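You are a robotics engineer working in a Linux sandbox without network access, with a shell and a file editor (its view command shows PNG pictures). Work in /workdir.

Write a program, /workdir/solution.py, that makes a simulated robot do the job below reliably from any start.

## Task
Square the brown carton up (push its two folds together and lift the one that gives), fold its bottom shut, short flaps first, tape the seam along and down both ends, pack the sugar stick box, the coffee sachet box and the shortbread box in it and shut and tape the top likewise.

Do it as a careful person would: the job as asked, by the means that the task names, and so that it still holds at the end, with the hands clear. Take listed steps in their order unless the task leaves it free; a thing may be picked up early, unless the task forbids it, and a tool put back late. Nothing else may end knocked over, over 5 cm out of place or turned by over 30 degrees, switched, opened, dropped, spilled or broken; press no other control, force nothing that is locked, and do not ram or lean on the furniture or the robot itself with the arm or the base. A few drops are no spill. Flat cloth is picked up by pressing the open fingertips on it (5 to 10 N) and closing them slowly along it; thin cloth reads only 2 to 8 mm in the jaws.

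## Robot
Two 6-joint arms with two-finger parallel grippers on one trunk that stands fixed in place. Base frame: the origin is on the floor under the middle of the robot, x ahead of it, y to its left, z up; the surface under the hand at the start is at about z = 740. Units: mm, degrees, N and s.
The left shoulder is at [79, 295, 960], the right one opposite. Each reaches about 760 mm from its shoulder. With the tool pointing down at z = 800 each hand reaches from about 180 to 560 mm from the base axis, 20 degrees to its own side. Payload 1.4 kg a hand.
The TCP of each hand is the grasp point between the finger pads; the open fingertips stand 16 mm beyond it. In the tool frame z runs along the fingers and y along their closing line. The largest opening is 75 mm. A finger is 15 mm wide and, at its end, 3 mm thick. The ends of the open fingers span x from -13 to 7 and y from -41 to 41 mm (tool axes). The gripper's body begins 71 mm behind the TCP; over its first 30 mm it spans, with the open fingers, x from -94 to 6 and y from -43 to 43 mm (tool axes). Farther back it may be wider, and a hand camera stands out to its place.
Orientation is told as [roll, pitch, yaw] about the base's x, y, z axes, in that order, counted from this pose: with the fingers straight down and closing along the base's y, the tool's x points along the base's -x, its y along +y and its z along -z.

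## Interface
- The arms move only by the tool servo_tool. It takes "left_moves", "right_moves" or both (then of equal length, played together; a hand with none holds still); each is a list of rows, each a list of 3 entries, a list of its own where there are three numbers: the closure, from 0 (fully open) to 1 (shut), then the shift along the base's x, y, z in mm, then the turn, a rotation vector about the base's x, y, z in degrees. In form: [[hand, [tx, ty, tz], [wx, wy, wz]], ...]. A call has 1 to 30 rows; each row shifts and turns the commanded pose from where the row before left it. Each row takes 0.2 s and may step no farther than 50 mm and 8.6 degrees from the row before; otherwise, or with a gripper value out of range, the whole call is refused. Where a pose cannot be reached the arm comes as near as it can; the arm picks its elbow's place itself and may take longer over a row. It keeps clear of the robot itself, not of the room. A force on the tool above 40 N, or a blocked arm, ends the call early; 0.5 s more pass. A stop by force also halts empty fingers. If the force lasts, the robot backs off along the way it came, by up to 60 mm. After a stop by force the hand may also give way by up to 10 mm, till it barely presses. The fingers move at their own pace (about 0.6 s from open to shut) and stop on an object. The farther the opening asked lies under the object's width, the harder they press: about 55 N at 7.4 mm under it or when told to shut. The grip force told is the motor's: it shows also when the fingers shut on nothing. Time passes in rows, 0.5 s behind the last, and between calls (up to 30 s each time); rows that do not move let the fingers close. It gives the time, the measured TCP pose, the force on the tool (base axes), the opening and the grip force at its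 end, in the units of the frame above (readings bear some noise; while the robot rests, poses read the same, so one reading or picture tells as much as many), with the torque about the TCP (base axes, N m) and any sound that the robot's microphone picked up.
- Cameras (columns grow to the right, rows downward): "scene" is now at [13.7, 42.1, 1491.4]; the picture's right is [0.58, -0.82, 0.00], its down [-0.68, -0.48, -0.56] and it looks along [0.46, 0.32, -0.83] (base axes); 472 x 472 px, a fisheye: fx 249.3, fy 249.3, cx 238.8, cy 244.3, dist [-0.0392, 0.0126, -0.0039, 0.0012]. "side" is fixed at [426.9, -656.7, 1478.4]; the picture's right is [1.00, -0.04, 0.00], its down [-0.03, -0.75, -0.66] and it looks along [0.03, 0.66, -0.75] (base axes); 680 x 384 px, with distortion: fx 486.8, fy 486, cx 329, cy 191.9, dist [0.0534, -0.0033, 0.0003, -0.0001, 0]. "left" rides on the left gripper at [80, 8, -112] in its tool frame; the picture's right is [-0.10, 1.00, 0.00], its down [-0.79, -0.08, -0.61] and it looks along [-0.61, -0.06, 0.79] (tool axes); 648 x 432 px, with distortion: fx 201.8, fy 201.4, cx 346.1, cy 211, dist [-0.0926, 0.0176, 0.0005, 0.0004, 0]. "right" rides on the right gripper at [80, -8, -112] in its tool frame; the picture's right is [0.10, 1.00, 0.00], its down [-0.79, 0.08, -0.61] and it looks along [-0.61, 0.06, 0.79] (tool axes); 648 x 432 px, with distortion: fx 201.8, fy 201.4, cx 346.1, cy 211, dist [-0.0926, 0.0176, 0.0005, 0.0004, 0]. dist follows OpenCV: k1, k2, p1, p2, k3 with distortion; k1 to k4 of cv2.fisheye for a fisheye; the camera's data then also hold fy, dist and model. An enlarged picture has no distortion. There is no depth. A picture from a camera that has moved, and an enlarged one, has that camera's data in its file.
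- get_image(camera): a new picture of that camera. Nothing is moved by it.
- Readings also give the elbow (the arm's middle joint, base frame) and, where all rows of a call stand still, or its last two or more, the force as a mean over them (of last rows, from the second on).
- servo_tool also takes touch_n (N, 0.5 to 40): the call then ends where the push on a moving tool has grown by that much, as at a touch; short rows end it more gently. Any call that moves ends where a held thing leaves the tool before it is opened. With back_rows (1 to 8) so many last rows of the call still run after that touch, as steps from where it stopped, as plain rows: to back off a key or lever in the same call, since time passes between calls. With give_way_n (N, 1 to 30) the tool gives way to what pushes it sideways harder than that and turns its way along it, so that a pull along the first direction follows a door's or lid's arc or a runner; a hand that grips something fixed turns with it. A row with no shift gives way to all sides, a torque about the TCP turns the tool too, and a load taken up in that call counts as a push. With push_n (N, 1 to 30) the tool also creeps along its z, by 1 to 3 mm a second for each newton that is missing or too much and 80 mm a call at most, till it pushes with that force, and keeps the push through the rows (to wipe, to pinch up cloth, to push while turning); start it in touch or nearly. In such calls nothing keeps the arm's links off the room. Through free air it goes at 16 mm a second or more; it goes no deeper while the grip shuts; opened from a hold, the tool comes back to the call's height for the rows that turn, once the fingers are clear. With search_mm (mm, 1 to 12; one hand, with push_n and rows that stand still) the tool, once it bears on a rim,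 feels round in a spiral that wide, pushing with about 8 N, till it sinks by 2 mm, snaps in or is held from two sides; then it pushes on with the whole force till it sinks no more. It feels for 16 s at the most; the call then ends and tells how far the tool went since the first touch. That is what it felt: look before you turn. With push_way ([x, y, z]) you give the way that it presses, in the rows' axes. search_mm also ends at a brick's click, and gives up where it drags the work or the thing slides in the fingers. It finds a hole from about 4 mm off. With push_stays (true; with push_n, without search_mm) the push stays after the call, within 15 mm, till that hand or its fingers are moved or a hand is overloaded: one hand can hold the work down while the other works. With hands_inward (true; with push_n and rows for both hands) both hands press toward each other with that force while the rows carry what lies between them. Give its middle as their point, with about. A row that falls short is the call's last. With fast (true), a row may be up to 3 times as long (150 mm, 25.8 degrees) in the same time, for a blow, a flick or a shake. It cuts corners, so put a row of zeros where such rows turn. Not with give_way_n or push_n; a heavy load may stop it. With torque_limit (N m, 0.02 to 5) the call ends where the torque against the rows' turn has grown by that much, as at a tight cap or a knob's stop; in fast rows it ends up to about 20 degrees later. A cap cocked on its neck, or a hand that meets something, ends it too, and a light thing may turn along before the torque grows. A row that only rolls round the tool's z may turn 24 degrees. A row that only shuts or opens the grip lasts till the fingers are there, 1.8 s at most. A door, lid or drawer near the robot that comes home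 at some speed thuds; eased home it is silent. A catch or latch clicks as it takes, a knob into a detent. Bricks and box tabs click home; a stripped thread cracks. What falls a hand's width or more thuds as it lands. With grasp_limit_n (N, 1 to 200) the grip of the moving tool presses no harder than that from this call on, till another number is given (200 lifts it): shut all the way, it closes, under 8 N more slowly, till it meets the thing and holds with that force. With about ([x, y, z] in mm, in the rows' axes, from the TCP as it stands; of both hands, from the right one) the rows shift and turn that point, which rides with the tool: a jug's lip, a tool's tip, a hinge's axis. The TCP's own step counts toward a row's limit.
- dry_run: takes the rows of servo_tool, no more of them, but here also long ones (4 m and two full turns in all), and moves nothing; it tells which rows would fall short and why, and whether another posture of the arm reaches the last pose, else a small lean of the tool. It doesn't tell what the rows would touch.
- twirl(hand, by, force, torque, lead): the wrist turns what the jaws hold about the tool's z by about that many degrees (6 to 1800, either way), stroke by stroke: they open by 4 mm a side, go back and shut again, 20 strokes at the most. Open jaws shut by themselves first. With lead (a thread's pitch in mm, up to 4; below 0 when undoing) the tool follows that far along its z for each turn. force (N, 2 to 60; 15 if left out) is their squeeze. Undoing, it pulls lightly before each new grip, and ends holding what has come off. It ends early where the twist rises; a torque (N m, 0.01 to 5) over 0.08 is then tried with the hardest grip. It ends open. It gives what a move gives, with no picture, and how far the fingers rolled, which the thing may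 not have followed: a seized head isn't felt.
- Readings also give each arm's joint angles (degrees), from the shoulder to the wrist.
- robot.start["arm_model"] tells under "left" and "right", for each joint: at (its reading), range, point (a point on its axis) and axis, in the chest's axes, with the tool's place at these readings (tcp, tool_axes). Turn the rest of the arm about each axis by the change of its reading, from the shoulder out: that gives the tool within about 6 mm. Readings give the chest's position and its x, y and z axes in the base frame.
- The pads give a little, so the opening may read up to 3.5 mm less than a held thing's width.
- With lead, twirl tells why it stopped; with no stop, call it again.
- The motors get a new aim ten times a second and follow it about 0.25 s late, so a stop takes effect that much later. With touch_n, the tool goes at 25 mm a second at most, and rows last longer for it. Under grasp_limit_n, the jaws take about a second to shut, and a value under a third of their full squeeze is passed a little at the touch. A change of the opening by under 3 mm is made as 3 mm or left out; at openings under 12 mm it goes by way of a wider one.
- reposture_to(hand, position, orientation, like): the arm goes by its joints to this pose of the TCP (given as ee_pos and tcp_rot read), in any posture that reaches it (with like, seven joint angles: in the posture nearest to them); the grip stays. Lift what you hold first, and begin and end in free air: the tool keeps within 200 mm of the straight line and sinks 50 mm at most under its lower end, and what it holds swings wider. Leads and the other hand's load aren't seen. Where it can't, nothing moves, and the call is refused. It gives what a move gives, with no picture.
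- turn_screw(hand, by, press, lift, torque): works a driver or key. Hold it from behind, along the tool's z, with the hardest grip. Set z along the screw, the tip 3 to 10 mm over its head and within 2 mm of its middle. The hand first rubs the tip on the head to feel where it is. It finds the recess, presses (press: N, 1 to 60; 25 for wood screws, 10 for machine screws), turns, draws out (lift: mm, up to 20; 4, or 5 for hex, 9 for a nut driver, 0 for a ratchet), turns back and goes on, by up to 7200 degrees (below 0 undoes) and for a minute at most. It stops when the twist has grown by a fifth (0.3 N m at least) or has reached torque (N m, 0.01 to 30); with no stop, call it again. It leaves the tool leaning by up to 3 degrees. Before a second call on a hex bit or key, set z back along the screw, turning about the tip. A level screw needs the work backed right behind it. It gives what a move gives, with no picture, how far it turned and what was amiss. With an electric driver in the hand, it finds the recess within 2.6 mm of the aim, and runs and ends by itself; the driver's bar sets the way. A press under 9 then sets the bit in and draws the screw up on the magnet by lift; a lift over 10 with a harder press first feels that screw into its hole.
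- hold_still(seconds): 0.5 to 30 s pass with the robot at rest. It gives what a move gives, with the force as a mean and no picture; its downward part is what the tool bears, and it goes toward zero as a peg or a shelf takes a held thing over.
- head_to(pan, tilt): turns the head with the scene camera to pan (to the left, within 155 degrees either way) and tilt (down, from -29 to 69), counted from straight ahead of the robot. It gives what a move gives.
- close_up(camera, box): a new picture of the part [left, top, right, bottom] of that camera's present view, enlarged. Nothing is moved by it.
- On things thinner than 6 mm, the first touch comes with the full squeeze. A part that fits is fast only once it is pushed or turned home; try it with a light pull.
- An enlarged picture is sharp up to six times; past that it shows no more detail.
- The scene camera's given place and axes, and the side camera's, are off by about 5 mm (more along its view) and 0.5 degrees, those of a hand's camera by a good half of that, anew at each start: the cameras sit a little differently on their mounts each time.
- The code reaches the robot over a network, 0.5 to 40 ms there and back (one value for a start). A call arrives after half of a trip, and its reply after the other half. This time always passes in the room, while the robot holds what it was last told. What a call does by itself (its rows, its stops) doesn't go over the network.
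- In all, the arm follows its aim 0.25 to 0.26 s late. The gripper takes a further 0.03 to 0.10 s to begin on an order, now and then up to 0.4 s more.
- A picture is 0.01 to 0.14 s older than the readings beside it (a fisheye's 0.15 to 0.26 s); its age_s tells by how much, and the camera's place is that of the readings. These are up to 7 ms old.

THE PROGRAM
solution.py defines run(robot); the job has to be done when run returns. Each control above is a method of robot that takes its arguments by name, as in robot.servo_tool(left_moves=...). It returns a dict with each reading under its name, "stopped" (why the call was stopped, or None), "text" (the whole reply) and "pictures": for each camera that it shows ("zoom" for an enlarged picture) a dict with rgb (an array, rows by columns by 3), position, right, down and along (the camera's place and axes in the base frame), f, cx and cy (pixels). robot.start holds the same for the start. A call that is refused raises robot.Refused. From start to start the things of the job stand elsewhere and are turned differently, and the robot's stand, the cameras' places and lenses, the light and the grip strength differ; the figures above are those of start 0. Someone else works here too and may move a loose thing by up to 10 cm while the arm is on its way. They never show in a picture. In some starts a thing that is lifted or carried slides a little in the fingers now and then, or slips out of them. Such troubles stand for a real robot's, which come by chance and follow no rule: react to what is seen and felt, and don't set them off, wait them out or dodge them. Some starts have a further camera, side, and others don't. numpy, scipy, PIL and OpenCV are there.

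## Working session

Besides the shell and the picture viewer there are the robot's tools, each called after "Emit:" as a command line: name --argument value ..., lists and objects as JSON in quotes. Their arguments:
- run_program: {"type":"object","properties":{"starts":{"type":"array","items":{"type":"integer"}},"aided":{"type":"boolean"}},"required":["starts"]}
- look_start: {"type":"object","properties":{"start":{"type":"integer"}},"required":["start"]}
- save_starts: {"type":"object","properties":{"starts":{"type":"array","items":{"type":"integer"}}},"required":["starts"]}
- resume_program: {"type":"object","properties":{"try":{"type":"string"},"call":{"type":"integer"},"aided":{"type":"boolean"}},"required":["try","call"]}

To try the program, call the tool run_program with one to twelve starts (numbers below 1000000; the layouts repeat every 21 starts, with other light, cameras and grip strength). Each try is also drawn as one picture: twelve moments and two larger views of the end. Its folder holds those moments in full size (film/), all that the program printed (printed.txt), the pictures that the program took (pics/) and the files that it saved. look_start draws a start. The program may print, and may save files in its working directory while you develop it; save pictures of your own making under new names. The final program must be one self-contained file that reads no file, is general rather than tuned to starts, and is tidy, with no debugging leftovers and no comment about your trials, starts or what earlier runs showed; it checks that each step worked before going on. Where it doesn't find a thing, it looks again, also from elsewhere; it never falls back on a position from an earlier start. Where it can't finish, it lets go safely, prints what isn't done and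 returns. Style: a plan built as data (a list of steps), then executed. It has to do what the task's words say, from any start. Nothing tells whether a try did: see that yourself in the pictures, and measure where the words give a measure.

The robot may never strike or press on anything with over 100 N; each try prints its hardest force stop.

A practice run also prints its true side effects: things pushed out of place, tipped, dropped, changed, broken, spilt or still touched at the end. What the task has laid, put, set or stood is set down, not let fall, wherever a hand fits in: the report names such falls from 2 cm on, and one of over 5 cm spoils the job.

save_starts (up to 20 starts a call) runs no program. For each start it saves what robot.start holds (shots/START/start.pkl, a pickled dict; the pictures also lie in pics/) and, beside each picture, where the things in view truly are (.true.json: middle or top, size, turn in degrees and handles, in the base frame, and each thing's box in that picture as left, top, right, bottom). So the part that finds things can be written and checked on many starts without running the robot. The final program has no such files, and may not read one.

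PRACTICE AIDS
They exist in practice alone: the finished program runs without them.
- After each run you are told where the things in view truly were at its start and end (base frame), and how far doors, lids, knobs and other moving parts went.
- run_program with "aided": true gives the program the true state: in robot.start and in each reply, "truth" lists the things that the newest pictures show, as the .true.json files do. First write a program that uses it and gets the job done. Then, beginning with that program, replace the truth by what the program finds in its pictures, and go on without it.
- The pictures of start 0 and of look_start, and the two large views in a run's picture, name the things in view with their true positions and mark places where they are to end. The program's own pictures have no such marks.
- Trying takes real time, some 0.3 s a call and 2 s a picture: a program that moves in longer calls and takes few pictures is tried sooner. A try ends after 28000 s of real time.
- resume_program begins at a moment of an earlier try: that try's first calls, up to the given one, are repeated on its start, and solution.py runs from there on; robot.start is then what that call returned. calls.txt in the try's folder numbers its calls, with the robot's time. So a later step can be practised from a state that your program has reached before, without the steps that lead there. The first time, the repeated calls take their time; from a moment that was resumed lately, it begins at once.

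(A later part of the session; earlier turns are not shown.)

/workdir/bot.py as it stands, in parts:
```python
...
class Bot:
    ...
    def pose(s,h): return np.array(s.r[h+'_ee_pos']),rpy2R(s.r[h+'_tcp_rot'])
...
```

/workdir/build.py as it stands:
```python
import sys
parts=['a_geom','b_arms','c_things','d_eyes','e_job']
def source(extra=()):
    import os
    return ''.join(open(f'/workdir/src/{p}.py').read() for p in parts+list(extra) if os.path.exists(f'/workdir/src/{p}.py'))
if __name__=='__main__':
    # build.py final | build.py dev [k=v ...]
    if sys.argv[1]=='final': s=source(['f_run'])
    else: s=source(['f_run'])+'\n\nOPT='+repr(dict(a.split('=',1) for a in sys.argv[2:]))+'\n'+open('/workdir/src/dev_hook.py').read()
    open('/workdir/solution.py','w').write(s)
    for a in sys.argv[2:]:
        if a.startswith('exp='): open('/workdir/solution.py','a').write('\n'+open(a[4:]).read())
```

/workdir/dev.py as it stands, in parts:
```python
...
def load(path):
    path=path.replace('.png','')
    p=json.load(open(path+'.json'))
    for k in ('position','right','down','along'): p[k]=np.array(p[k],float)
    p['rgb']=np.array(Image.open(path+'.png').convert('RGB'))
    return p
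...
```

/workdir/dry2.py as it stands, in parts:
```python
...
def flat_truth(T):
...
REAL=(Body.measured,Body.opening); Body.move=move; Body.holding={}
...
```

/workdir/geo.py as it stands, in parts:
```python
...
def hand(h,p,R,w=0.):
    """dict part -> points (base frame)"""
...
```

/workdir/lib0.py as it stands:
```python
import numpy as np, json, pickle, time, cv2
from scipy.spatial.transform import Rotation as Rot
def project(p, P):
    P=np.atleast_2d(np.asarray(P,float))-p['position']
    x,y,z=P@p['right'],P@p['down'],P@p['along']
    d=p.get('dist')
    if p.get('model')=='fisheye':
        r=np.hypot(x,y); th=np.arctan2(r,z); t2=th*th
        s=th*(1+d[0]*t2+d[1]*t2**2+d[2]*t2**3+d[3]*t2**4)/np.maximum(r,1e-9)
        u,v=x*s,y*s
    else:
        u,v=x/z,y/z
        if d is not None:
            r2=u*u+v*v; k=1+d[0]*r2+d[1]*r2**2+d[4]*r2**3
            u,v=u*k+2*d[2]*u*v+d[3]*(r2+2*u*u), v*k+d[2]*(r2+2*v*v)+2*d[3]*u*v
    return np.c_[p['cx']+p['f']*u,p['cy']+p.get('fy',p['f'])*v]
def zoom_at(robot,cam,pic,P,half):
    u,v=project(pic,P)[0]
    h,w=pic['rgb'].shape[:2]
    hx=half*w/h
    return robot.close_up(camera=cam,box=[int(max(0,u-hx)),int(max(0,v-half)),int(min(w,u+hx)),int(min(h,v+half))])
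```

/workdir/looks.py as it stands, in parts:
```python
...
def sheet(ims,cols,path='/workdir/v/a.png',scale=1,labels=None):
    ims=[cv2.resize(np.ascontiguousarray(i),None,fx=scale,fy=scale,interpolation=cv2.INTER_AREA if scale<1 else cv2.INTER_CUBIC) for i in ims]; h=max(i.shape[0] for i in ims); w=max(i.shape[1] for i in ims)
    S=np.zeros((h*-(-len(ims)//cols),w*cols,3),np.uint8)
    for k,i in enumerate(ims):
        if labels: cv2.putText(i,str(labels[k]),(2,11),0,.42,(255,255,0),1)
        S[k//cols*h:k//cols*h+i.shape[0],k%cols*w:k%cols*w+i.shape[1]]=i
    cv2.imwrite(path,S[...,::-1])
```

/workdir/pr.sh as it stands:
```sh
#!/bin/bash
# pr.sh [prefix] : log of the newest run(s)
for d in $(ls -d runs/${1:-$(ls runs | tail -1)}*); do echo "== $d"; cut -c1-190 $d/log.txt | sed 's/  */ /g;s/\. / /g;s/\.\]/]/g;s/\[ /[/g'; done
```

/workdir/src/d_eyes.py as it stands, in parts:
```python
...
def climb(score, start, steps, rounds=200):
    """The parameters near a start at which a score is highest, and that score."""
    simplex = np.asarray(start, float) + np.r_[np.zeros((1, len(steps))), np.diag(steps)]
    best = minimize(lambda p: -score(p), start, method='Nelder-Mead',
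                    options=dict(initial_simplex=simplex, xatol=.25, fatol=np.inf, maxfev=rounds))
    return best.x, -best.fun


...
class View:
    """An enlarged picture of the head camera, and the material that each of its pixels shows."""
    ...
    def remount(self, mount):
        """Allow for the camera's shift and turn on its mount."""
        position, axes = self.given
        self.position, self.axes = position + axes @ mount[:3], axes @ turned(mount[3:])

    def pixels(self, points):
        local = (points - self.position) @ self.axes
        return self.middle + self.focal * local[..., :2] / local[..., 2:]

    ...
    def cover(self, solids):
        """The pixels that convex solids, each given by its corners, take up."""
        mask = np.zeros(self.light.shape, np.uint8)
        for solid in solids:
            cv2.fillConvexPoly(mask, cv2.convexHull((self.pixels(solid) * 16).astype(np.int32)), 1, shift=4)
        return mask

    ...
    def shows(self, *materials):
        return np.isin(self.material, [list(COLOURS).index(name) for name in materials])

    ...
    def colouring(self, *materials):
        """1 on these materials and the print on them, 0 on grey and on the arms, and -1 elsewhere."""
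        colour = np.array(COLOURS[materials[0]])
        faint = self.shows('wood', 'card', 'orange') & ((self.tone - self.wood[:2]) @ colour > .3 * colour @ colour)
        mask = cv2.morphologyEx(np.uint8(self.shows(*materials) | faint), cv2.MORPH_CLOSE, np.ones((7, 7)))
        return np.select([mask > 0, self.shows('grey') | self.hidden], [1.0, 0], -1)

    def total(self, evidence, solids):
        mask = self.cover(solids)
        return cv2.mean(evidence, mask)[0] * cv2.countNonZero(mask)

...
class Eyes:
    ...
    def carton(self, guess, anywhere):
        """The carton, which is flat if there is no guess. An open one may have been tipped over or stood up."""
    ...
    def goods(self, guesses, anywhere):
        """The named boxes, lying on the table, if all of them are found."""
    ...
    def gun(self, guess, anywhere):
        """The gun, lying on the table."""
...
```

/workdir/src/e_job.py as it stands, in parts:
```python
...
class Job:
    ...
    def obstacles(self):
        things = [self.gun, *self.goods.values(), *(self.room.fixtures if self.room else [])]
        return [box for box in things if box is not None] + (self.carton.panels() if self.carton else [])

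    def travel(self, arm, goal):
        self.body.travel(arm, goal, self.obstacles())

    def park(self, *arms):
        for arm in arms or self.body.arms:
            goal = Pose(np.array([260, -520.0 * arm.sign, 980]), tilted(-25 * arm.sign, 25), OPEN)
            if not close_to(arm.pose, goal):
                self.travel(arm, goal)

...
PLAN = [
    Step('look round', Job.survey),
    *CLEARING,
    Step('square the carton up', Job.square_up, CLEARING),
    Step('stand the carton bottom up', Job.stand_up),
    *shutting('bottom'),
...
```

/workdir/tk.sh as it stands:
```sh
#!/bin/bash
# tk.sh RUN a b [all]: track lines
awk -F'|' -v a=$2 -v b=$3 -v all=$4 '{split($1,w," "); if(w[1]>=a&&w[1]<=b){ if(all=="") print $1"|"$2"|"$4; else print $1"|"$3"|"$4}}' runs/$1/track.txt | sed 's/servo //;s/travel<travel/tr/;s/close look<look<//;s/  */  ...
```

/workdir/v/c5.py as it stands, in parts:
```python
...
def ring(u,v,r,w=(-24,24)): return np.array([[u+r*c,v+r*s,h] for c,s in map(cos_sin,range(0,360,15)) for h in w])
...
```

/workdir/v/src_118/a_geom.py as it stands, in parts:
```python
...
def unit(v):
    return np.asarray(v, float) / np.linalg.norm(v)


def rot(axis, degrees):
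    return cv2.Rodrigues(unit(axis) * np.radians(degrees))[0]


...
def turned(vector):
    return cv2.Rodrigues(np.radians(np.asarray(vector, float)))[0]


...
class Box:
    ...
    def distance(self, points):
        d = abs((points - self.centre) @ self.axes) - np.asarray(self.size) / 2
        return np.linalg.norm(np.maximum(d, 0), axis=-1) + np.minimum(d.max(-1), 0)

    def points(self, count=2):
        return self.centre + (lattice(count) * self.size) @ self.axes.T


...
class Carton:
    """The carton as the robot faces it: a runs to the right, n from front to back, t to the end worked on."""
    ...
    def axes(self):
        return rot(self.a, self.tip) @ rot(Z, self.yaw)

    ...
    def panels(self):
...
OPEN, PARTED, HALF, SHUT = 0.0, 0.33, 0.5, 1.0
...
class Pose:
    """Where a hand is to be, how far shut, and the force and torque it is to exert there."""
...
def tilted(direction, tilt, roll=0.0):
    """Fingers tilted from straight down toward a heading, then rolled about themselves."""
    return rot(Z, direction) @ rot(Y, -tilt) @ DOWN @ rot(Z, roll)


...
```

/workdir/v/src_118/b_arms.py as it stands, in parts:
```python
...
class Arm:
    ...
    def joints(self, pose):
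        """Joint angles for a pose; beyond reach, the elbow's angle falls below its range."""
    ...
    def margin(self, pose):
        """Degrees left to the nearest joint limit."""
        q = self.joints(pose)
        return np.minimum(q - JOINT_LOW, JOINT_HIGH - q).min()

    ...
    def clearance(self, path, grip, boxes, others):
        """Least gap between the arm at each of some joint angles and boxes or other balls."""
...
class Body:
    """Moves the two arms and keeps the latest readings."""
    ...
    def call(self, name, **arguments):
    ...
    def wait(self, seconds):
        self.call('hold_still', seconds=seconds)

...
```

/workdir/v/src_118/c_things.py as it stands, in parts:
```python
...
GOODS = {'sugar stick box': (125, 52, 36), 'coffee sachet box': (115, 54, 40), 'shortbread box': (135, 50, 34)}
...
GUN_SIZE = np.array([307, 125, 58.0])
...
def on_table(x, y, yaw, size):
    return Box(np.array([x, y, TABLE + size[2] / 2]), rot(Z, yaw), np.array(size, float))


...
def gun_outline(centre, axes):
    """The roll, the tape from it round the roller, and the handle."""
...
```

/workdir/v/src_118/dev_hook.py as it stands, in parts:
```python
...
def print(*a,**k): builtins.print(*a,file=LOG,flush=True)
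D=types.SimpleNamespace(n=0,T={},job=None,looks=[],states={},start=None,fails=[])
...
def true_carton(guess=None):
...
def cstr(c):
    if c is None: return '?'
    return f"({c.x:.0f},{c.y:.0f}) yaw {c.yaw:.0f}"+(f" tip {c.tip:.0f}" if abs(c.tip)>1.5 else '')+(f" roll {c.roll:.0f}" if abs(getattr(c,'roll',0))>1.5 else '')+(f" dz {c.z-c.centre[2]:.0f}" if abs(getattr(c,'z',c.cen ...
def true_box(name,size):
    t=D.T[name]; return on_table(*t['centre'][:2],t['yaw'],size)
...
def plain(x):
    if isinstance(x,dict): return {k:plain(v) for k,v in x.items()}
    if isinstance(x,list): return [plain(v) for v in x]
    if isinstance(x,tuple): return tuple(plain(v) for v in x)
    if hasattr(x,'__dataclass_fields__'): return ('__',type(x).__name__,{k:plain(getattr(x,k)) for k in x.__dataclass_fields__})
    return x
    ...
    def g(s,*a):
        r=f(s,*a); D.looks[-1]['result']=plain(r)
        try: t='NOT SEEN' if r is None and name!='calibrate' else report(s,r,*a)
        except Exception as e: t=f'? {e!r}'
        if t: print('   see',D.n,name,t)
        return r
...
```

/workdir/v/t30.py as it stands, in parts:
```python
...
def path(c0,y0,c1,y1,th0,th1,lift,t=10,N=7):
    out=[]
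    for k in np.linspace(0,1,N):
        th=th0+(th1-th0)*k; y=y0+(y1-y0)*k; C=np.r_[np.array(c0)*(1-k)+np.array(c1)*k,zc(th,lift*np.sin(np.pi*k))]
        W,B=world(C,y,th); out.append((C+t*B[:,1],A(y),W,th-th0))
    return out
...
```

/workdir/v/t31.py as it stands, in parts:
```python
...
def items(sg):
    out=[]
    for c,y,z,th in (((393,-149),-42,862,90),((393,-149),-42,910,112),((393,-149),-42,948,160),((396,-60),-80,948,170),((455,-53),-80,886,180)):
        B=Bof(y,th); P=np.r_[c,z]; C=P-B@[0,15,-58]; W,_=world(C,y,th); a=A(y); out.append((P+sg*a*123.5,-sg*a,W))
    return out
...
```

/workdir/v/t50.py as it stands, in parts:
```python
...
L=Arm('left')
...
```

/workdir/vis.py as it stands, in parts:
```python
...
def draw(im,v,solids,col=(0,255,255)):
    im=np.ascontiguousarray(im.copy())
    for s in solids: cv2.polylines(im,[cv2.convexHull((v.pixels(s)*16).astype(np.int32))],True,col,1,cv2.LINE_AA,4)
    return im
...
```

Emit:
resume_program --try "122_start12" --call 98 --aided true

```text
start 12: the program ran to its end; ended at 246 s after 15 calls; force stops 0; side effects: order carton front bottom is still touched; picture: runs/124_start12/film.png
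truly, at the start (base frame, mm): sugar stick box middle [373.0, 221.0, 758.0], turned -7.0 degrees; brown carton inside top [450.0, -15.0, 828.0], turned -90.0 degrees; coffee sachet box middle [495.0, 245.0, 760.0], turned -90.0 degrees; shortbread box middle [629.0, 278.0, 757.0], turned 153.0 degrees; brown carton back bottom flap middle [401.0, -185.0, 752.0], turned to 0.0 degrees (shut 90.0, open 0.0); brown carton front bottom flap middle [401.0, -15.0, 742.0], turned to 0.0 degrees (shut 90.0, open 0.0); brown carton left bottom flap middle [405.0, 20.0, 749.0], turned to 0.0 degrees (shut 90.0, open 0.0); brown carton right bottom flap middle [405.0, -220.0, 745.0], turned to -0.0 degrees (shut 90.0, open 0.0); brown carton back wall middle [495.0, -185.0, 752.0], turned to 178.0 degrees (shut 90.0, open 0.0); brown carton left wall middle [495.0, 20.0, 749.0], turned to 2.0 degrees (shut 90.0, open 0.0); brown carton right wall middle [495.0, -220.0, 745.0], turned to 2.0 degrees (shut 90.0, open 0.0); brown carton back top flap middle [589.0, -185.0, 752.0], turned to 0.0 degrees (shut 90.0, open 0.0); brown carton front top flap middle [589.0, -15.0, 742.0], turned to 0.0 degrees (shut 90.0, open 0.0); brown carton left top flap middle [585.0, 20.0, 749.0], turned to 0.0 degrees (shut 90.0, open 0.0); brown carton right top flap middle [585.0, -220.0, 745.0], turned to -0.0 degrees (shut 90.0, open 0.0)
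truly, at the end (base frame, mm): brown carton middle [403.0, -184.0, 924.0], turned -40.0 degrees; sugar stick box middle [373.0, 221.0, 758.0], turned -7.0 degrees; brown carton inside top [456.0, -109.0, 955.0], turned -40.0 degrees; coffee sachet box middle [495.0, 245.0, 760.0], turned -90.0 degrees; shortbread box middle [629.0, 278.0, 757.0], turned 153.0 degrees; brown carton left bottom flap middle [398.0, -59.0, 937.0], turned to 89.1 degrees (shut 90.0, open 0.0); brown carton front bottom flap middle [391.0, -161.0, 1014.0], turned to -3.0 degrees (shut 90.0, open 0.0); brown carton left wall middle [371.0, -45.0, 880.0], turned to 90.1 degrees (shut 90.0, open 0.0); brown carton right bottom flap middle [540.0, -172.0, 1031.0], turned to 0.1 degrees (shut 90.0, open 0.0); brown carton back bottom flap middle [509.0, -31.0, 991.0], turned to -1.3 degrees (shut 90.0, open 0.0); brown carton left top flap middle [382.0, -69.0, 794.0], turned to -0.0 degrees (shut 90.0, open 0.0); brown carton back wall middle [519.0, -57.0, 902.0], turned to 89.9 degrees (shut 90.0, open 0.0); brown carton front top flap middle [414.0, -209.0, 834.0], turned to 1.3 degrees (shut 90.0, open 0.0); brown carton right wall middle [550.0, -197.0, 945.0], turned to 90.1 degrees (shut 90.0, open 0.0); brown carton back top flap middle [529.0, -83.0, 812.0], turned to 1.1 degrees (shut 90.0, open 0.0); brown carton right top flap middle [560.0, -222.0, 859.0], turned to 0.0 degrees (shut 90.0, open 0.0)
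truly, parts that move: brown carton back bottom flap turns from 90 (shut) to 0 (open) degrees: 0 at the start, -3 to 0 on the way, -1.3 at the end; brown carton front bottom flap turns from 90 (shut) to 0 (open) degrees: 0 at the start, -3 to 1.4 on the way, -3 at the end; brown carton left bottom flap turns from 90 (shut) to 0 (open) degrees: 0 at the start, 0 to 147.6 on the way, 89.1 at the end; brown carton right bottom flap turns from 90 (shut) to 0 (open) degrees: -0 at the start, -0.5 to 21.8 on the way, 0.1 at the end; brown carton back wall turns from 90 (shut) to 0 (open) degrees: 178 at the start, 45 to 178 on the way, 89.9 at the end; brown carton left wall turns from 90 (shut) to 0 (open) degrees: 2 at the start, 2 to 135 on the way, 90.1 at the end; brown carton right wall turns from 90 (shut) to 0 (open) degrees: 2 at the start, 2 to 135 on the way, 90.1 at the end; brown carton back top flap turns from 90 (shut) to 0 (open) degrees: 0 at the start, -0.1 to 4 on the way, 1.1 at the end
1 troubles | FAILED fold the right bottom flap: the held thing  | stops 1
```

```bash
cd /workdir && ./pr.sh 124; ./tk.sh 124_start12 98 112 | cut -c1-150; ls runs/124_start12/pics | grep png | tr '\n' ' '
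```

```text
== runs/124_start12
resumed 122_start12 98
 stop 104 stopped in row 7 (right hand): the held thing left the tool; the commanded pose is now the measured one
 !! 104 ['fold_right_flap:1561', 'f:1941'] the held thing has left the fingers
FAILED fold the right bottom flap: the held thing has left the fingers | 104 (451,-106) yaw -40 tip -8 roll 16 dz 5 l89 f-3
99 tr<fold_right_flap | (436,-87) yaw -39 tip -3 l89 r21 | l[256,-32,1025]75 r[519,-141,990]3
100 take_flap<fold_right_flap | (436,-87) yaw -39 tip -3 l89 r21 | l[305,-76,992]75 r[519,-141,990]3
101 shut_on_flap<take_flap<fold_right_flap | (437,-88) yaw -39 tip -2 l89 r21 | l[309,-73,994]3 r[519,-142,990]3
102 bend<fold_right_flap | (436,-88) yaw -41 tip -2 l89 r10 | l[309,-73,994]3 r[526,-152,991]3
103 leave_flap<fold_right_flap | (437,-90) yaw -41 tip -2 l89 r10 | l[308,-74,993]3 r[495,-171,1029]34
104 tr<fold_right_flap | (451,-106) yaw -40 tip -8 roll 16 dz 5 l89 f-3 | l[310,-77,998]3 r[528,-157,1221]0
105 get_i post_mortem | (461,-120) yaw -40 tip -8 roll 16 dz 25 l89 f-3 | l[310,-77,998]3 r[528,-157,1221]0
106 close post_mortem | (461,-120) yaw -40 tip -8 roll 16 dz 25 l89 f-3 | l[310,-77,998]3 r[528,-157,1221]0
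107 get_i post_mortem | (461,-120) yaw -40 tip -8 roll 16 dz 25 l89 f-3 | l[310,-77,998]3 r[528,-157,1221]0
108 close post_mortem | (461,-120) yaw -40 tip -8 roll 16 dz 25 l89 f-3 | l[310,-77,998]3 r[528,-157,1221]0
109 get_i post_mortem | (461,-120) yaw -40 tip -8 roll 16 dz 25 l89 f-3 | l[310,-77,998]3 r[528,-157,1221]0
110 close post_mortem | (461,-120) yaw -41 tip -8 roll 16 dz 25 l89 f-3 | l[310,-77,998]3 r[528,-157,1221]0
111 get_i post_mortem | (461,-120) yaw -41 tip -7 roll 16 dz 25 l89 f-3 | l[310,-77,998]3 r[528,-157,1221]0
112 close post_mortem | (461,-120) yaw -41 tip -8 roll 16 dz 25 l89 f-3 | l[310,-77,998]3 r[528,-157,1221]0
131_scene.png 132_zoom.png 133_side.png 134_zoom.png 135_scene.png 136_zoom.png 137_side.png 138_zoom.png 139_zoom.png 
```

```bash
cd /workdir; ls *.py v/*.py | tr '\n' ' '; python3 -c "
import json;d=json.load(open('shots/12/pics/000_right.true.json'));print({k:v for k,v in d.items() if k!='things'});print(d['things'][0]);print(json.load(open('shots/12/pics/000_right.json')))"
```

```text
bot.py build.py dev.py dry.py dry2.py ed.py fitk.py geo.py gun.py kin.py lab.py lib0.py looks.py mont.py overview.py pm.py s2.py solution.py srch.py st.py stn.py tp2.py v/c1.py v/c2.py v/c3.py v/c4.py v/c5.py v/c6.py v/c7.py v/c8.py v/c9.py v/e1.py v/e3.py v/ed1.py v/ed2.py v/ed3.py v/ed4.py v/erect025.py v/fitbody.py v/g1.py v/l1.py v/q1.py v/r1.py v/sh.py v/sol.py v/t1.py v/t10.py v/t11.py v/t12.py v/t13.py v/t14.py v/t15.py v/t16.py v/t17.py v/t18.py v/t19.py v/t2.py v/t20.py v/t21.py v/t22.py v/t23.py v/t24.py v/t3.py v/t30.py v/t31.py v/t32.py v/t4.py v/t40.py v/t41.py v/t42.py v/t43.py v/t5.py v/t50.py v/t51.py v/t52.py v/t53.py v/t54.py v/t55.py v/t6.py v/t60.py v/t61.py v/t62.py v/t63.py v/t7.py v/t8.py v/t9.py v/tp.py v/x1.py v/x2.py v/x3.py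 vis.py {'time_s': 0.0}
{'name': 'sugar stick box', 'centre': [373.0, 221.0, 758.0], 'size': [125.0, 52.0, 36.0], 'yaw': -7.0, 'tilt': 0, 'foot_top_z': [740.0, 776.0], 'box': [470, 153, 544, 225]}
{'position': [238.5, -99.9, 1067.9], 'right': [-0.0901, 0.9958, 0.0133], 'down': [0.7848, 0.0629, 0.6167], 'along': [0.6133, 0.0659, -0.7871], 'f': 201.8, 'cx': 346.1, 'cy': 211.0, 'fy': 201.4, 'dist': [-0.0926, 0.0176, 0.0005, 0.0004, 0], 'model': 'radial', 'age_s': 0.025}
```

```bash
cd /workdir && cat > v/h1.py <<'EOF'
import sys; sys.path.insert(0,'/workdir')
from dry2 import *
import pickle
def proj(cam,P,w=np.zeros(6)):
    A=np.c_[cam['right'],cam['down'],cam['along']]; A=turned(w[3:])@A; L=(P-cam['position']-w[:3])@A
    x=L[:,:2]/np.maximum(L[:,2:],1); r2=(x**2).sum(1,keepdims=True); k=cam['dist']
    return x*(1+k[0]*r2+k[1]*r2**2)*[cam['f'],cam['fy']]+[cam['cx'],cam['cy']]
if __name__=='__main__':
  for s in (0,12):
    for h in ('left','right'):
        cam=json.load(open(f'shots/{s}/pics/000_{h}.json'))
        for t in json.load(open(f'shots/{s}/pics/000_{h}.true.json'))['things']:
            if 'centre' in t and 'size' in t and 'yaw' in t:
                b=Box(np.array(t['centre']),rot(Z,t['yaw']),np.array(t['size'])); p=proj(cam,b.points())
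                print(s,h,t['name'][:30],t['size'],t['box'],np.r_[p.min(0),p.max(0)]-t['box'])
            else: print(s,h,t)
EOF
python3 v/h1.py | cut -c1-220 | head -30
```

```text
0 left brown carton [240.0, 101.0, 4.0] [191, 156, 287, 201] [-26.3  -7.1  -1.7  -5.2]
0 left sugar stick box [125.0, 52.0, 36.0] [340, 117, 415, 179] [ 1.4 -6.6  3.7 -6.9]
0 left {'name': 'brown carton inside', 'top': [373.0, -42.0, 828.0], 'size': [228.0, 158.0], 'yaw': -94.0}
0 left coffee sachet box [115.0, 54.0, 40.0] [296, 132, 329, 198] [ 0.3 -9.4  1.8 -7.1]
0 left shortbread box [135.0, 50.0, 34.0] [399, 178, 438, 236] [ 0.5 -5.5  3.1 -5.2]
0 left {'name': 'brown carton left bottom flap', 'centre': [330.0, -4.0, 749.0], 'handles': [[294.0, -29.0, 750.0]], 'moves': 'turns', 'axis': [-0.06, -1.0, 0.03], 'pivot': [373.0, -7.0, 749.0], 'now': 0.0, 'shut_open': 
0 left {'name': 'brown carton front bottom flap', 'centre': [324.0, -39.0, 742.0], 'handles': [[292.0, 2.0, 742.0]], 'moves': 'turns', 'axis': [0.06, 1.0, 0.0], 'pivot': [367.0, -41.0, 742.0], 'now': 0.0, 'shut_open': [9
0 left {'name': 'brown carton left wall', 'centre': [420.0, -10.0, 749.0], 'moves': 'turns', 'axis': [-1.0, 0.06, 0.0], 'pivot': [414.0, -94.0, 750.0], 'now': 2.0, 'shut_open': [90.0, 0.0], 'box': [193, 159, 286, 206]}
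0 left {'name': 'brown carton back bottom flap', 'centre': [313.0, -208.0, 752.0], 'handles': [[276.0, -245.0, 752.0]], 'moves': 'turns', 'axis': [-0.06, -1.0, 0.0], 'pivot': [356.0, -211.0, 752.0], 'now': 0.0, 'shut_ope
0 left {'name': 'brown carton right bottom flap', 'centre': [315.0, -244.0, 745.0], 'handles': [[282.0, -214.0, 744.0]], 'moves': 'turns', 'axis': [0.06, 1.0, -0.03], 'pivot': [358.0, -246.0, 745.0], 'now': -0.0, 'shut_o
0 left {'name': 'brown carton back wall', 'centre': [407.0, -214.0, 752.0], 'moves': 'turns', 'axis': [-1.0, 0.06, 0.0], 'pivot': [399.0, -334.0, 750.0], 'now': 178.0, 'shut_open': [90.0, 0.0], 'box': [100, 164, 214, 212
0 left {'name': 'brown carton left top flap', 'centre': [510.0, -15.0, 749.0], 'handles': [[544.0, -18.0, 749.0]], 'moves': 'turns', 'axis': [0.06, 1.0, -0.03], 'pivot': [466.0, -13.0, 749.0], 'now': 0.0, 'shut_open': [9
0 left {'name': 'brown carton right wall', 'centre': [405.0, -249.0, 745.0], 'moves': 'turns', 'axis': [-1.0, 0.06, 0.0], 'pivot': [410.0, -164.0, 743.0], 'now': 2.0, 'shut_open': [90.0, 0.0]}
0 left {'name': 'brown carton front top flap', 'centre': [511.0, -51.0, 742.0], 'handles': [[546.0, -53.0, 742.0]], 'moves': 'turns', 'axis': [-0.06, -1.0, 0.0], 'pivot': [468.0, -48.0, 742.0], 'now': 0.0, 'shut_open': [
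0 left {'name': 'brown carton back top flap', 'centre': [500.0, -220.0, 752.0], 'handles': [[535.0, -222.0, 752.0]], 'moves': 'turns', 'axis': [0.06, 1.0, 0.0], 'pivot': [457.0, -217.0, 752.0], 'now': 0.0, 'shut_open': [
0 left {'name': 'brown carton right top flap', 'centre': [494.0, -255.0, 745.0], 'handles': [[529.0, -257.0, 745.0]], 'moves': 'turns', 'axis': [-0.06, -1.0, 0.03], 'pivot': [451.0, -252.0, 745.0], 'now': -0.0, 'shut_opeTraceback (most recent call last):
  File "/workdir/v/h1.py", line 15, in <module>
    print(s,h,t['name'][:30],t['size'],t['box'],np.r_[p.min(0),p.max(0)]-t['box'])
                                       ~^^^^^^^
KeyError: 'box'
```

```bash
cd /workdir && cat > v/x4.py <<'EOF'
def collect(self):
    b=self.body; rng=np.random.default_rng(1); out=[]; T=dict(D.T)
    for arm in b.arms:
        pts=[self.carton.centre]+([g.centre for g in self.goods.values()] if arm is self.left else [self.gun.centre])
        n=0
        while n<16:
            p=np.array([rng.uniform(280,560),rng.uniform(-80,250)*-arm.sign+(-100 if arm is self.right else 0),rng.uniform(880,1060)])
            R=tilted(rng.uniform(-180,180),rng.uniform(0,60),rng.uniform(-180,180)); pose=Pose(p,R,OPEN)
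            if arm.margin(pose)<12: continue
            cam=p+R@[80,0,-112]; al=R@[-.61,0,.79]; ang=[np.degrees(np.arccos(unit(q-cam)@al)) for q in pts]
            if ang[0]>38 or sum(a<45 for a in ang[1:])<(2 if arm is self.left else 1): continue
            if arm.clearance([arm.joints(pose)],OPEN,self.obstacles(),np.array([[0,0,0,0]]))[0]<30: continue
            try: self.travel(arm,pose)
            except Trouble: continue
            b.wait(.5); pic=b.call('get_image',camera=arm.side)['pictures'][arm.side]; n+=1
            out.append(dict(side=arm.side,pic={k:v for k,v in pic.items() if k!='rgb'},png=cv2.imencode('.png',pic['rgb'])[1],reading={k:v for k,v in b.reading.items() if k not in('pictures','truth','text')},T=dict(D.T),cmd=(pose.p,pose.R)))
        self.park()
    pickle.dump(dict(shots=out,carton=plain(self.carton),goods=plain(self.goods),gun=plain(self.gun)),open('hand.pkl','wb'))
PLAN[1].action=collect
EOF
python3 build.py dev steps=2 exp=v/x4.py
```

```text
(no output)
```

Emit:
run_program --starts '[12,11,10]' --aided true

```text
start 12: the program ran to its end; ended at 188 s after 119 calls; force stops 0; side effects: none; picture: runs/125_start12/film.png
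truly, at the start (base frame, mm): sugar stick box middle [373.0, 221.0, 758.0], turned -7.0 degrees; brown carton inside top [450.0, -15.0, 828.0], turned -90.0 degrees; coffee sachet box middle [495.0, 245.0, 760.0], turned -90.0 degrees; shortbread box middle [629.0, 278.0, 757.0], turned 153.0 degrees; brown carton back bottom flap middle [401.0, -185.0, 752.0], turned to 0.0 degrees (shut 90.0, open 0.0); brown carton front bottom flap middle [401.0, -15.0, 742.0], turned to 0.0 degrees (shut 90.0, open 0.0); brown carton left bottom flap middle [405.0, 20.0, 749.0], turned to 0.0 degrees (shut 90.0, open 0.0); brown carton right bottom flap middle [405.0, -220.0, 745.0], turned to -0.0 degrees (shut 90.0, open 0.0); brown carton back wall middle [495.0, -185.0, 752.0], turned to 178.0 degrees (shut 90.0, open 0.0); brown carton left wall middle [495.0, 20.0, 749.0], turned to 2.0 degrees (shut 90.0, open 0.0); brown carton right wall middle [495.0, -220.0, 745.0], turned to 2.0 degrees (shut 90.0, open 0.0); brown carton back top flap middle [589.0, -185.0, 752.0], turned to 0.0 degrees (shut 90.0, open 0.0); brown carton front top flap middle [589.0, -15.0, 742.0], turned to 0.0 degrees (shut 90.0, open 0.0); brown carton left top flap middle [585.0, 20.0, 749.0], turned to 0.0 degrees (shut 90.0, open 0.0); brown carton right top flap middle [585.0, -220.0, 745.0], turned to -0.0 degrees (shut 90.0, open 0.0)
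truly, at the end (base frame, mm): brown carton middle [495.0, -15.0, 742.0], turned -90.0 degrees; sugar stick box middle [373.0, 221.0, 758.0], turned -7.0 degrees; brown carton inside top [450.0, -15.0, 828.0], turned -90.0 degrees; coffee sachet box middle [495.0, 245.0, 760.0], turned -90.0 degrees; shortbread box middle [629.0, 278.0, 757.0], turned 153.0 degrees; red tape gun middle [549.0, -466.0, 769.0], turned 10.0 degrees; brown carton right bottom flap middle [405.0, -220.0, 745.0], turned to -0.0 degrees (shut 90.0, open 0.0); brown carton back bottom flap middle [401.0, -185.0, 752.0], turned to 0.0 degrees (shut 90.0, open 0.0); brown carton right wall middle [495.0, -220.0, 745.0], turned to 2.0 degrees (shut 90.0, open 0.0)
truly, parts that move: brown carton back bottom flap turns from 90 (shut) to 0 (open) degrees: 0 at the start, 0 to 0 on the way, 0 at the end; brown carton front bottom flap turns from 90 (shut) to 0 (open) degrees: 0 at the start, 0 to 0 on the way, 0 at the end; brown carton left bottom flap turns from 90 (shut) to 0 (open) degrees: 0 at the start, 0 to 0 on the way, 0 at the end; brown carton right bottom flap turns from 90 (shut) to 0 (open) degrees: -0 at the start, -0 to -0 on the way, -0 at the end; brown carton back wall turns from 90 (shut) to 0 (open) degrees: 178 at the start, 178 to 178 on the way, 178 at the end; brown carton left wall turns from 90 (shut) to 0 (open) degrees: 2 at the start, 2 to 2 on the way, 2 at the end; brown carton right wall turns from 90 (shut) to 0 (open) degrees: 2 at the start, 2 to 2 on the way, 2 at the end; brown carton back top flap turns from 90 (shut) to 0 (open) degrees: 0 at the start, 0 to 0 on the way, 0 at the end
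0 troubles | 1 #114 t=188 set the goods ready: (495,-100) yaw - | stops 0

start 11: the program ran to its end; ended at 193 s after 120 calls; force stops 0; side effects: none; picture: runs/125_start11/film.png
truly, at the start (base frame, mm): brown carton middle [366.0, -137.0, 742.0], turned -88.0 degrees; sugar stick box middle [342.0, 131.0, 758.0], turned -89.0 degrees; brown carton inside top [321.0, -139.0, 828.0], turned -88.0 degrees; coffee sachet box middle [489.0, 90.0, 760.0], turned -80.0 degrees; shortbread box middle [533.0, 239.0, 757.0], turned -163.0 degrees; brown carton left wall middle [364.0, -102.0, 749.0], turned to 2.0 degrees (shut 90.0, open 0.0); brown carton front bottom flap middle [272.0, -141.0, 742.0], turned to 0.0 degrees (shut 90.0, open 0.0); brown carton left bottom flap middle [274.0, -106.0, 749.0], turned to 0.0 degrees (shut 90.0, open 0.0); brown carton front top flap middle [459.0, -133.0, 742.0], turned to 0.0 degrees (shut 90.0, open 0.0); brown carton left top flap middle [454.0, -98.0, 749.0], turned to 0.0 degrees (shut 90.0, open 0.0); brown carton back wall middle [373.0, -306.0, 752.0], turned to 178.0 degrees (shut 90.0, open 0.0); brown carton back bottom flap middle [279.0, -310.0, 752.0], turned to 0.0 degrees (shut 90.0, open 0.0); brown carton back top flap middle [467.0, -303.0, 752.0], turned to 0.0 degrees (shut 90.0, open 0.0); red tape gun middle [540.0, -490.0, 769.0], turned 9.0 degrees
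truly, at the end (base frame, mm): brown carton middle [366.0, -137.0, 742.0], turned -88.0 degrees; sugar stick box middle [342.0, 131.0, 758.0], turned -89.0 degrees; brown carton inside top [321.0, -139.0, 828.0], turned -88.0 degrees; coffee sachet box middle [489.0, 90.0, 760.0], turned -80.0 degrees; shortbread box middle [533.0, 239.0, 757.0], turned -163.0 degrees; brown carton right bottom flap middle [284.0, -345.0, 745.0], turned to -0.0 degrees (shut 90.0, open 0.0); brown carton back bottom flap middle [279.0, -310.0, 752.0], turned to 0.0 degrees (shut 90.0, open 0.0); brown carton back wall middle [373.0, -306.0, 752.0], turned to 178.0 degrees (shut 90.0, open 0.0); red tape gun middle [540.0, -490.0, 769.0], turned 9.0 degrees; brown carton back top flap middle [467.0, -303.0, 752.0], turned to 0.0 degrees (shut 90.0, open 0.0); brown carton front bottom flap middle [272.0, -141.0, 742.0], turned to 0.0 degrees (shut 90.0, open 0.0)
truly, parts that move: brown carton left wall turns from 90 (shut) to 0 (open) degrees: 2 at the start, 2 to 2 on the way, 2 at the end; brown carton front bottom flap turns from 90 (shut) to 0 (open) degrees: 0 at the start, 0 to 0 on the way, 0 at the end; brown carton left bottom flap turns from 90 (shut) to 0 (open) degrees: 0 at the start, 0 to 0 on the way, 0 at the end; brown carton front top flap turns from 90 (shut) to 0 (open) degrees: 0 at the start, 0 to 0 on the way, 0 at the end; brown carton left top flap turns from 90 (shut) to 0 (open) degrees: 0 at the start, 0 to 0 on the way, 0 at the end; brown carton back wall turns from 90 (shut) to 0 (open) degrees: 178 at the start, 178 to 178 on the way, 178 at the end; brown carton back bottom flap turns from 90 (shut) to 0 (open) degrees: 0 at the start, 0 to 0 on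 the way, 0 at the end; brown carton back top flap turns from 90 (shut) to 0 (open) degrees: 0 at the start, 0 to 0 on the way, 0 at the end
0 troubles | 1 #115 t=193 set the goods ready: (370,-222) yaw - | stops 0

start 10: the program ran to its end; ended at 194 s after 120 calls; force stops 0; side effects: none; picture: runs/125_start10/film.png
truly, at the start (base frame, mm): brown carton middle [451.0, -59.0, 742.0], turned -104.0 degrees; sugar stick box middle [338.0, 262.0, 758.0], turned 109.0 degrees; brown carton inside top [408.0, -48.0, 828.0], turned -104.0 degrees; coffee sachet box middle [448.0, 211.0, 760.0], turned -69.0 degrees; shortbread box middle [539.0, 277.0, 757.0], turned -91.0 degrees; brown carton front bottom flap middle [360.0, -36.0, 742.0], turned to 0.0 degrees (shut 90.0, open 0.0); brown carton back bottom flap middle [319.0, -201.0, 752.0], turned to 0.0 degrees (shut 90.0, open 0.0); brown carton left bottom flap middle [372.0, -3.0, 749.0], turned to 0.0 degrees (shut 90.0, open 0.0); brown carton back wall middle [410.0, -223.0, 752.0], turned to 178.0 degrees (shut 90.0, open 0.0); brown carton left wall middle [460.0, -24.0, 749.0], turned to 2.0 degrees (shut 90.0, open 0.0); brown carton front top flap middle [542.0, -81.0, 742.0], turned to 0.0 degrees (shut 90.0, open 0.0); brown carton left top flap middle [547.0, -46.0, 749.0], turned to 0.0 degrees (shut 90.0, open 0.0); brown carton back top flap middle [501.0, -246.0, 752.0], turned to 0.0 degrees (shut 90.0, open 0.0)
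truly, at the end (base frame, mm): brown carton middle [451.0, -59.0, 742.0], turned -104.0 degrees; sugar stick box middle [338.0, 262.0, 758.0], turned 109.0 degrees; brown carton inside top [408.0, -48.0, 828.0], turned -104.0 degrees; coffee sachet box middle [448.0, 211.0, 760.0], turned -69.0 degrees; shortbread box middle [539.0, 277.0, 757.0], turned -91.0 degrees; red tape gun middle [459.0, -502.0, 769.0], turned -10.0 degrees; brown carton right bottom flap middle [315.0, -236.0, 745.0], turned to -0.0 degrees (shut 90.0, open 0.0); brown carton right wall middle [402.0, -258.0, 745.0], turned to 2.0 degrees (shut 90.0, open 0.0); brown carton back bottom flap middle [319.0, -201.0, 752.0], turned to 0.0 degrees (shut 90.0, open 0.0); brown carton back wall middle [410.0, -223.0, 752.0], turned to 178.0 degrees (shut 90.0, open 0.0); brown carton right top flap middle [489.0, -279.0, 745.0], turned to -0.0 degrees (shut 90.0, open 0.0); brown carton back top flap middle [501.0, -246.0, 752.0], turned to 0.0 degrees (shut 90.0, open 0.0)
truly, parts that move: brown carton front bottom flap turns from 90 (shut) to 0 (open) degrees: 0 at the start, 0 to 0 on the way, 0 at the end; brown carton back bottom flap turns from 90 (shut) to 0 (open) degrees: 0 at the start, 0 to 0 on the way, 0 at the end; brown carton left bottom flap turns from 90 (shut) to 0 (open) degrees: 0 at the start, 0 to 0 on the way, 0 at the end; brown carton back wall turns from 90 (shut) to 0 (open) degrees: 178 at the start, 178 to 178 on the way, 178 at the end; brown carton left wall turns from 90 (shut) to 0 (open) degrees: 2 at the start, 2 to 2 on the way, 2 at the end; brown carton front top flap turns from 90 (shut) to 0 (open) degrees: 0 at the start, 0 to 0 on the way, 0 at the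 end; brown carton left top flap turns from 90 (shut) to 0 (open) degrees: 0 at the start, 0 to 0 on the way, 0 at the end; brown carton back top flap turns from 90 (shut) to 0 (open) degrees: 0 at the start, 0 to 0 on the way, 0 at the end
0 troubles | 1 #115 t=194 set the goods ready: (430,-141) yaw - | stops 0
```

```bash
cd /workdir && cat > v/h2.py <<'EOF'
"""true hand-camera poses from silhouettes of truly known things"""
import sys; sys.path.insert(0,'/workdir')
from vis import *
import pickle
Body.measured,Body.opening=REAL
def undist(pic,png,f=300,W=840,H=600):
    rgb=cv2.imdecode(png,1); K=np.array([[pic['f'],0,pic['cx']],[0,pic['fy'],pic['cy']],[0,0,1]]); K2=np.array([[f,0,W/2],[0,f,H/2],[0,0,1.]])
    m1,m2=cv2.initUndistortRectifyMap(K,np.array(pic['dist']),None,K2,(W,H),cv2.CV_32F)
    return dict(rgb=cv2.remap(rgb,m1,m2,cv2.INTER_CUBIC),f=f,cx=W/2,cy=H/2,**{k:np.array(pic[k],float) for k in('position','right','down','along')})
if __name__=='__main__':
  run=sys.argv[1]; d=pickle.load(open(f'runs/{run}/hand.pkl','rb')); ims=[]
  for s in d['shots'][int(sys.argv[2])::int(sys.argv[3])]:
    T=s['T']; D.T=T; c=flat_truth({('brown carton '+k):v for k,v in T.items()}); p=undist(s['pic'],s['png'])
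    v=View(p,np.zeros(6)); g=true_box('red tape gun',GUN_SIZE)
    S=[b.points() for b in c.panels()]+[true_box(k,GOODS[k]).points() for k in GOODS]+gun_outline(g.centre,g.axes)
    ims.append(draw(p['rgb'],v,[x for x in S if ((x-v.position)@v.axes[:,2]).min()>30]))
  sheet(ims,4,scale=.5)
EOF
sed -i 's/^def true_box(name,size):/def true_box(name,size):/' src/dev_hook.py; python3 v/h2.py 125_start12 0 3
```

```text
(no output)
```

View /workdir/v/a.png

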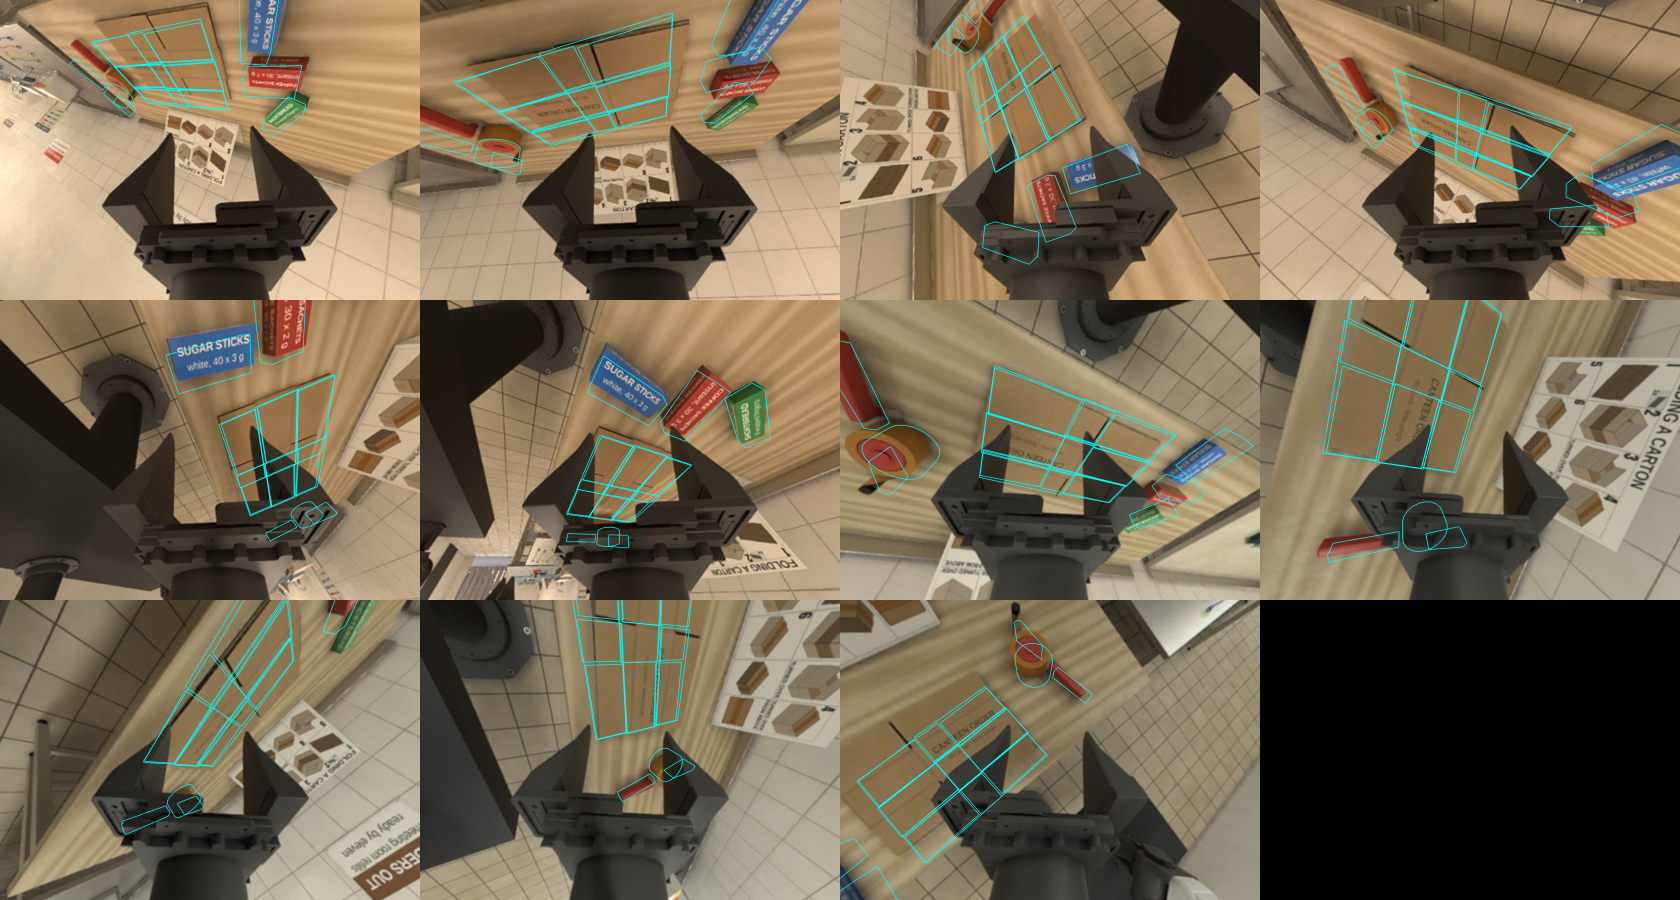

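```bash
cd /workdir && cat > v/h3.py <<'EOF'
import sys; sys.path.insert(0,'/workdir'); sys.path.insert(0,'/workdir/v')
from h2 import *
def solids(T):
    D.T=T; c=true_carton(); c=Carton(c.x,c.y,c.yaw,90.,2.); g=true_box('red tape gun',GUN_SIZE)
    if 'left wall' in T and 'right wall' in T: c=flat_truth({('brown carton '+k):v for k,v in T.items()})
    return c,{k:true_box(k,GOODS[k]) for k in GOODS},g
def fitcam(p,c,G,g,own):
    v=View(p,np.zeros(6)); ring=on_table(c.x,c.y+120,0,(330,700,1)).points(9); ring=ring[((ring-v.position)@v.axes[:,2])>60]
    px=v.pixels(ring).astype(int); ok=(px>=0).all(1)&(px<[840,600]).all(1); px=px[ok]; ring=ring[ok]
    things=[*c.panels(),*G.values(),g]; free=np.min([b.distance(ring) for b in things],0)>25; px=px[free&~own[px[:,1],px[:,0]]]
    return v,px
def front(v,S): return [x for x in S if ((x-v.position)@v.axes[:,2]).min()>50]
run=sys.argv[1]; d=pickle.load(open(f'runs/{run}/hand.pkl','rb')); ims=[]; out=[]
Tall={}
for s in d['shots']: Tall.update(s['T'])
c,G,g=solids(Tall); print(cstr(c))
for side in ('left','right'):
    SS=[s for s in d['shots'] if s['side']==side]; P=[undist(s['pic'],s['png']) for s in SS]
    own=cv2.dilate(np.uint8(np.percentile([p['rgb'][...,0] for p in P],75,axis=0)<95),np.ones((7,7)))>0
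    VV=[fitcam(p,c,G,g,own) for p in P]
    wood=np.median(np.concatenate([np.c_[v.tone[px[:,1],px[:,0]],v.light[px[:,1],px[:,0]]] for v,px in VV]),0)
    for s,p,(v,_) in zip(SS,P,VV):
        v.wood=wood; v.__dict__['hidden']=own
        card=np.clip((v.tone-wood[:2])@[1,-.45]/.019-1,-1,1); card=np.select([own,v.shows('grey'),v.shows('wood','card')],[0,-1,card],0)
        terms=[(card,[b.points() for b in c.panels()])]+[(v.colouring(GC[k]),[G[k].points()]) for k in G]+[(v.colouring('red','orange'),gun_outline(g.centre,g.axes))]
        terms=[(np.where(own,0,e).astype(np.float32),front(v,S)) for e,S in terms]; terms=[t for t in terms if t[1]]
        def score(m):
            v.remount(m); return sum(v.total(e,S) for e,S in terms)-3*((m/[5,5,5,2,2,2])**2).sum()
        m,_=climb(lambda r:score(np.r_[0,0,0,r]),np.zeros(3),[3.,3,3],120); m=np.r_[0,0,0,m]
        for st in (6,4,2): m,t=climb(lambda x:score(x/[1,1,1,5,5,5]),m*[1,1,1,5,5,5],np.full(6,float(st)),400); m=m/[1,1,1,5,5,5]
        v.remount(m); area=sum((v.cover(S)*~own).sum() for e,S in terms)
        out.append(dict(side=side,reading=s['reading'],given=v.given,true=(v.position,v.axes),q=t/area,cmd=s['cmd']))
        ims.append(draw(p['rgb'],v,sum([S for e,S in terms],[])))
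pickle.dump(out,open(f'runs/{run}/true.pkl','wb')); print([round(o['q'],2) for o in out])
if len(sys.argv)>2: sheet(ims[::3],4,scale=.5)
EOF
(python3 v/h3.py 125_start11 &  time python3 v/h3.py 125_start12 x; wait); python3 v/h3.py 125_start10
```

```text
(370,-222) yaw -88 tip 90 al 2 
[np.float64(0.76), np.float64(0.78), np.float64(0.7), np.float64(0.73), np.float64(0.72), np.float64(0.81), np.float64(0.74), np.float64(0.81), np.float64(0.75), np.float64(0.69), np.float64(0.77), np.float64(0.8), np.float64(0.74), np.float64(0.72), np.float64(0.84), np.float64(0.79), np.float64(0.73), np.float64(0.76), np.float64(0.77), np.float64(0.78), np.float64(0.73), np.float64(0.7), np.float64(0.72), np.float64(0.7), np.float64(0.77), np.float64(0.79), np.float64(0.7), np.float64(0.74), np.float64(0.81), np.float64(0.7), np.float64(0.73), np.float64(0.71)]
(495,-100) yaw -90 tip 90 al 2 
[np.float64(0.73), np.float64(0.76), np.float64(0.76), np.float64(0.72), np.float64(0.72), np.float64(0.75), np.float64(0.72), np.float64(0.75), np.float64(0.72), np.float64(0.74), np.float64(0.7), np.float64(0.8), np.float64(0.8), np.float64(0.71), np.float64(0.73), np.float64(0.81), np.float64(0.73), np.float64(0.81), np.float64(0.81), np.float64(0.74), np.float64(0.75), np.float64(0.74), np.float64(0.74), np.float64(0.84), np.float64(0.74), np.float64(0.73), np.float64(0.75), np.float64(0.74), np.float64(0.77), np.float64(0.72), np.float64(0.74), np.float64(0.72)]
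(430,-141) yaw -104 tip 90 al 2 
[np.float64(0.87), np.float64(0.86), np.float64(0.86), np.float64(0.87), np.float64(0.85), np.float64(0.87), np.float64(0.68), np.float64(0.84), np.float64(0.89), np.float64(0.83), np.float64(0.88), np.float64(0.84), np.float64(0.8), np.float64(0.8), np.float64(0.83), np.float64(0.8), np.float64(0.76), np.float64(0.72), np.float64(0.71), np.float64(0.79), np.float64(0.72), np.float64(0.75), np.float64(0.71), np.float64(0.58), np.float64(0.69), np.float64(0.73), np.float64(0.72), np.float64(0.73), np.float64(0.73), np.float64(0.74), np.float64(0.74), np.float64(0.71)]
real	0m18.377s
user	0m35.445s
sys	0m0.547s
```

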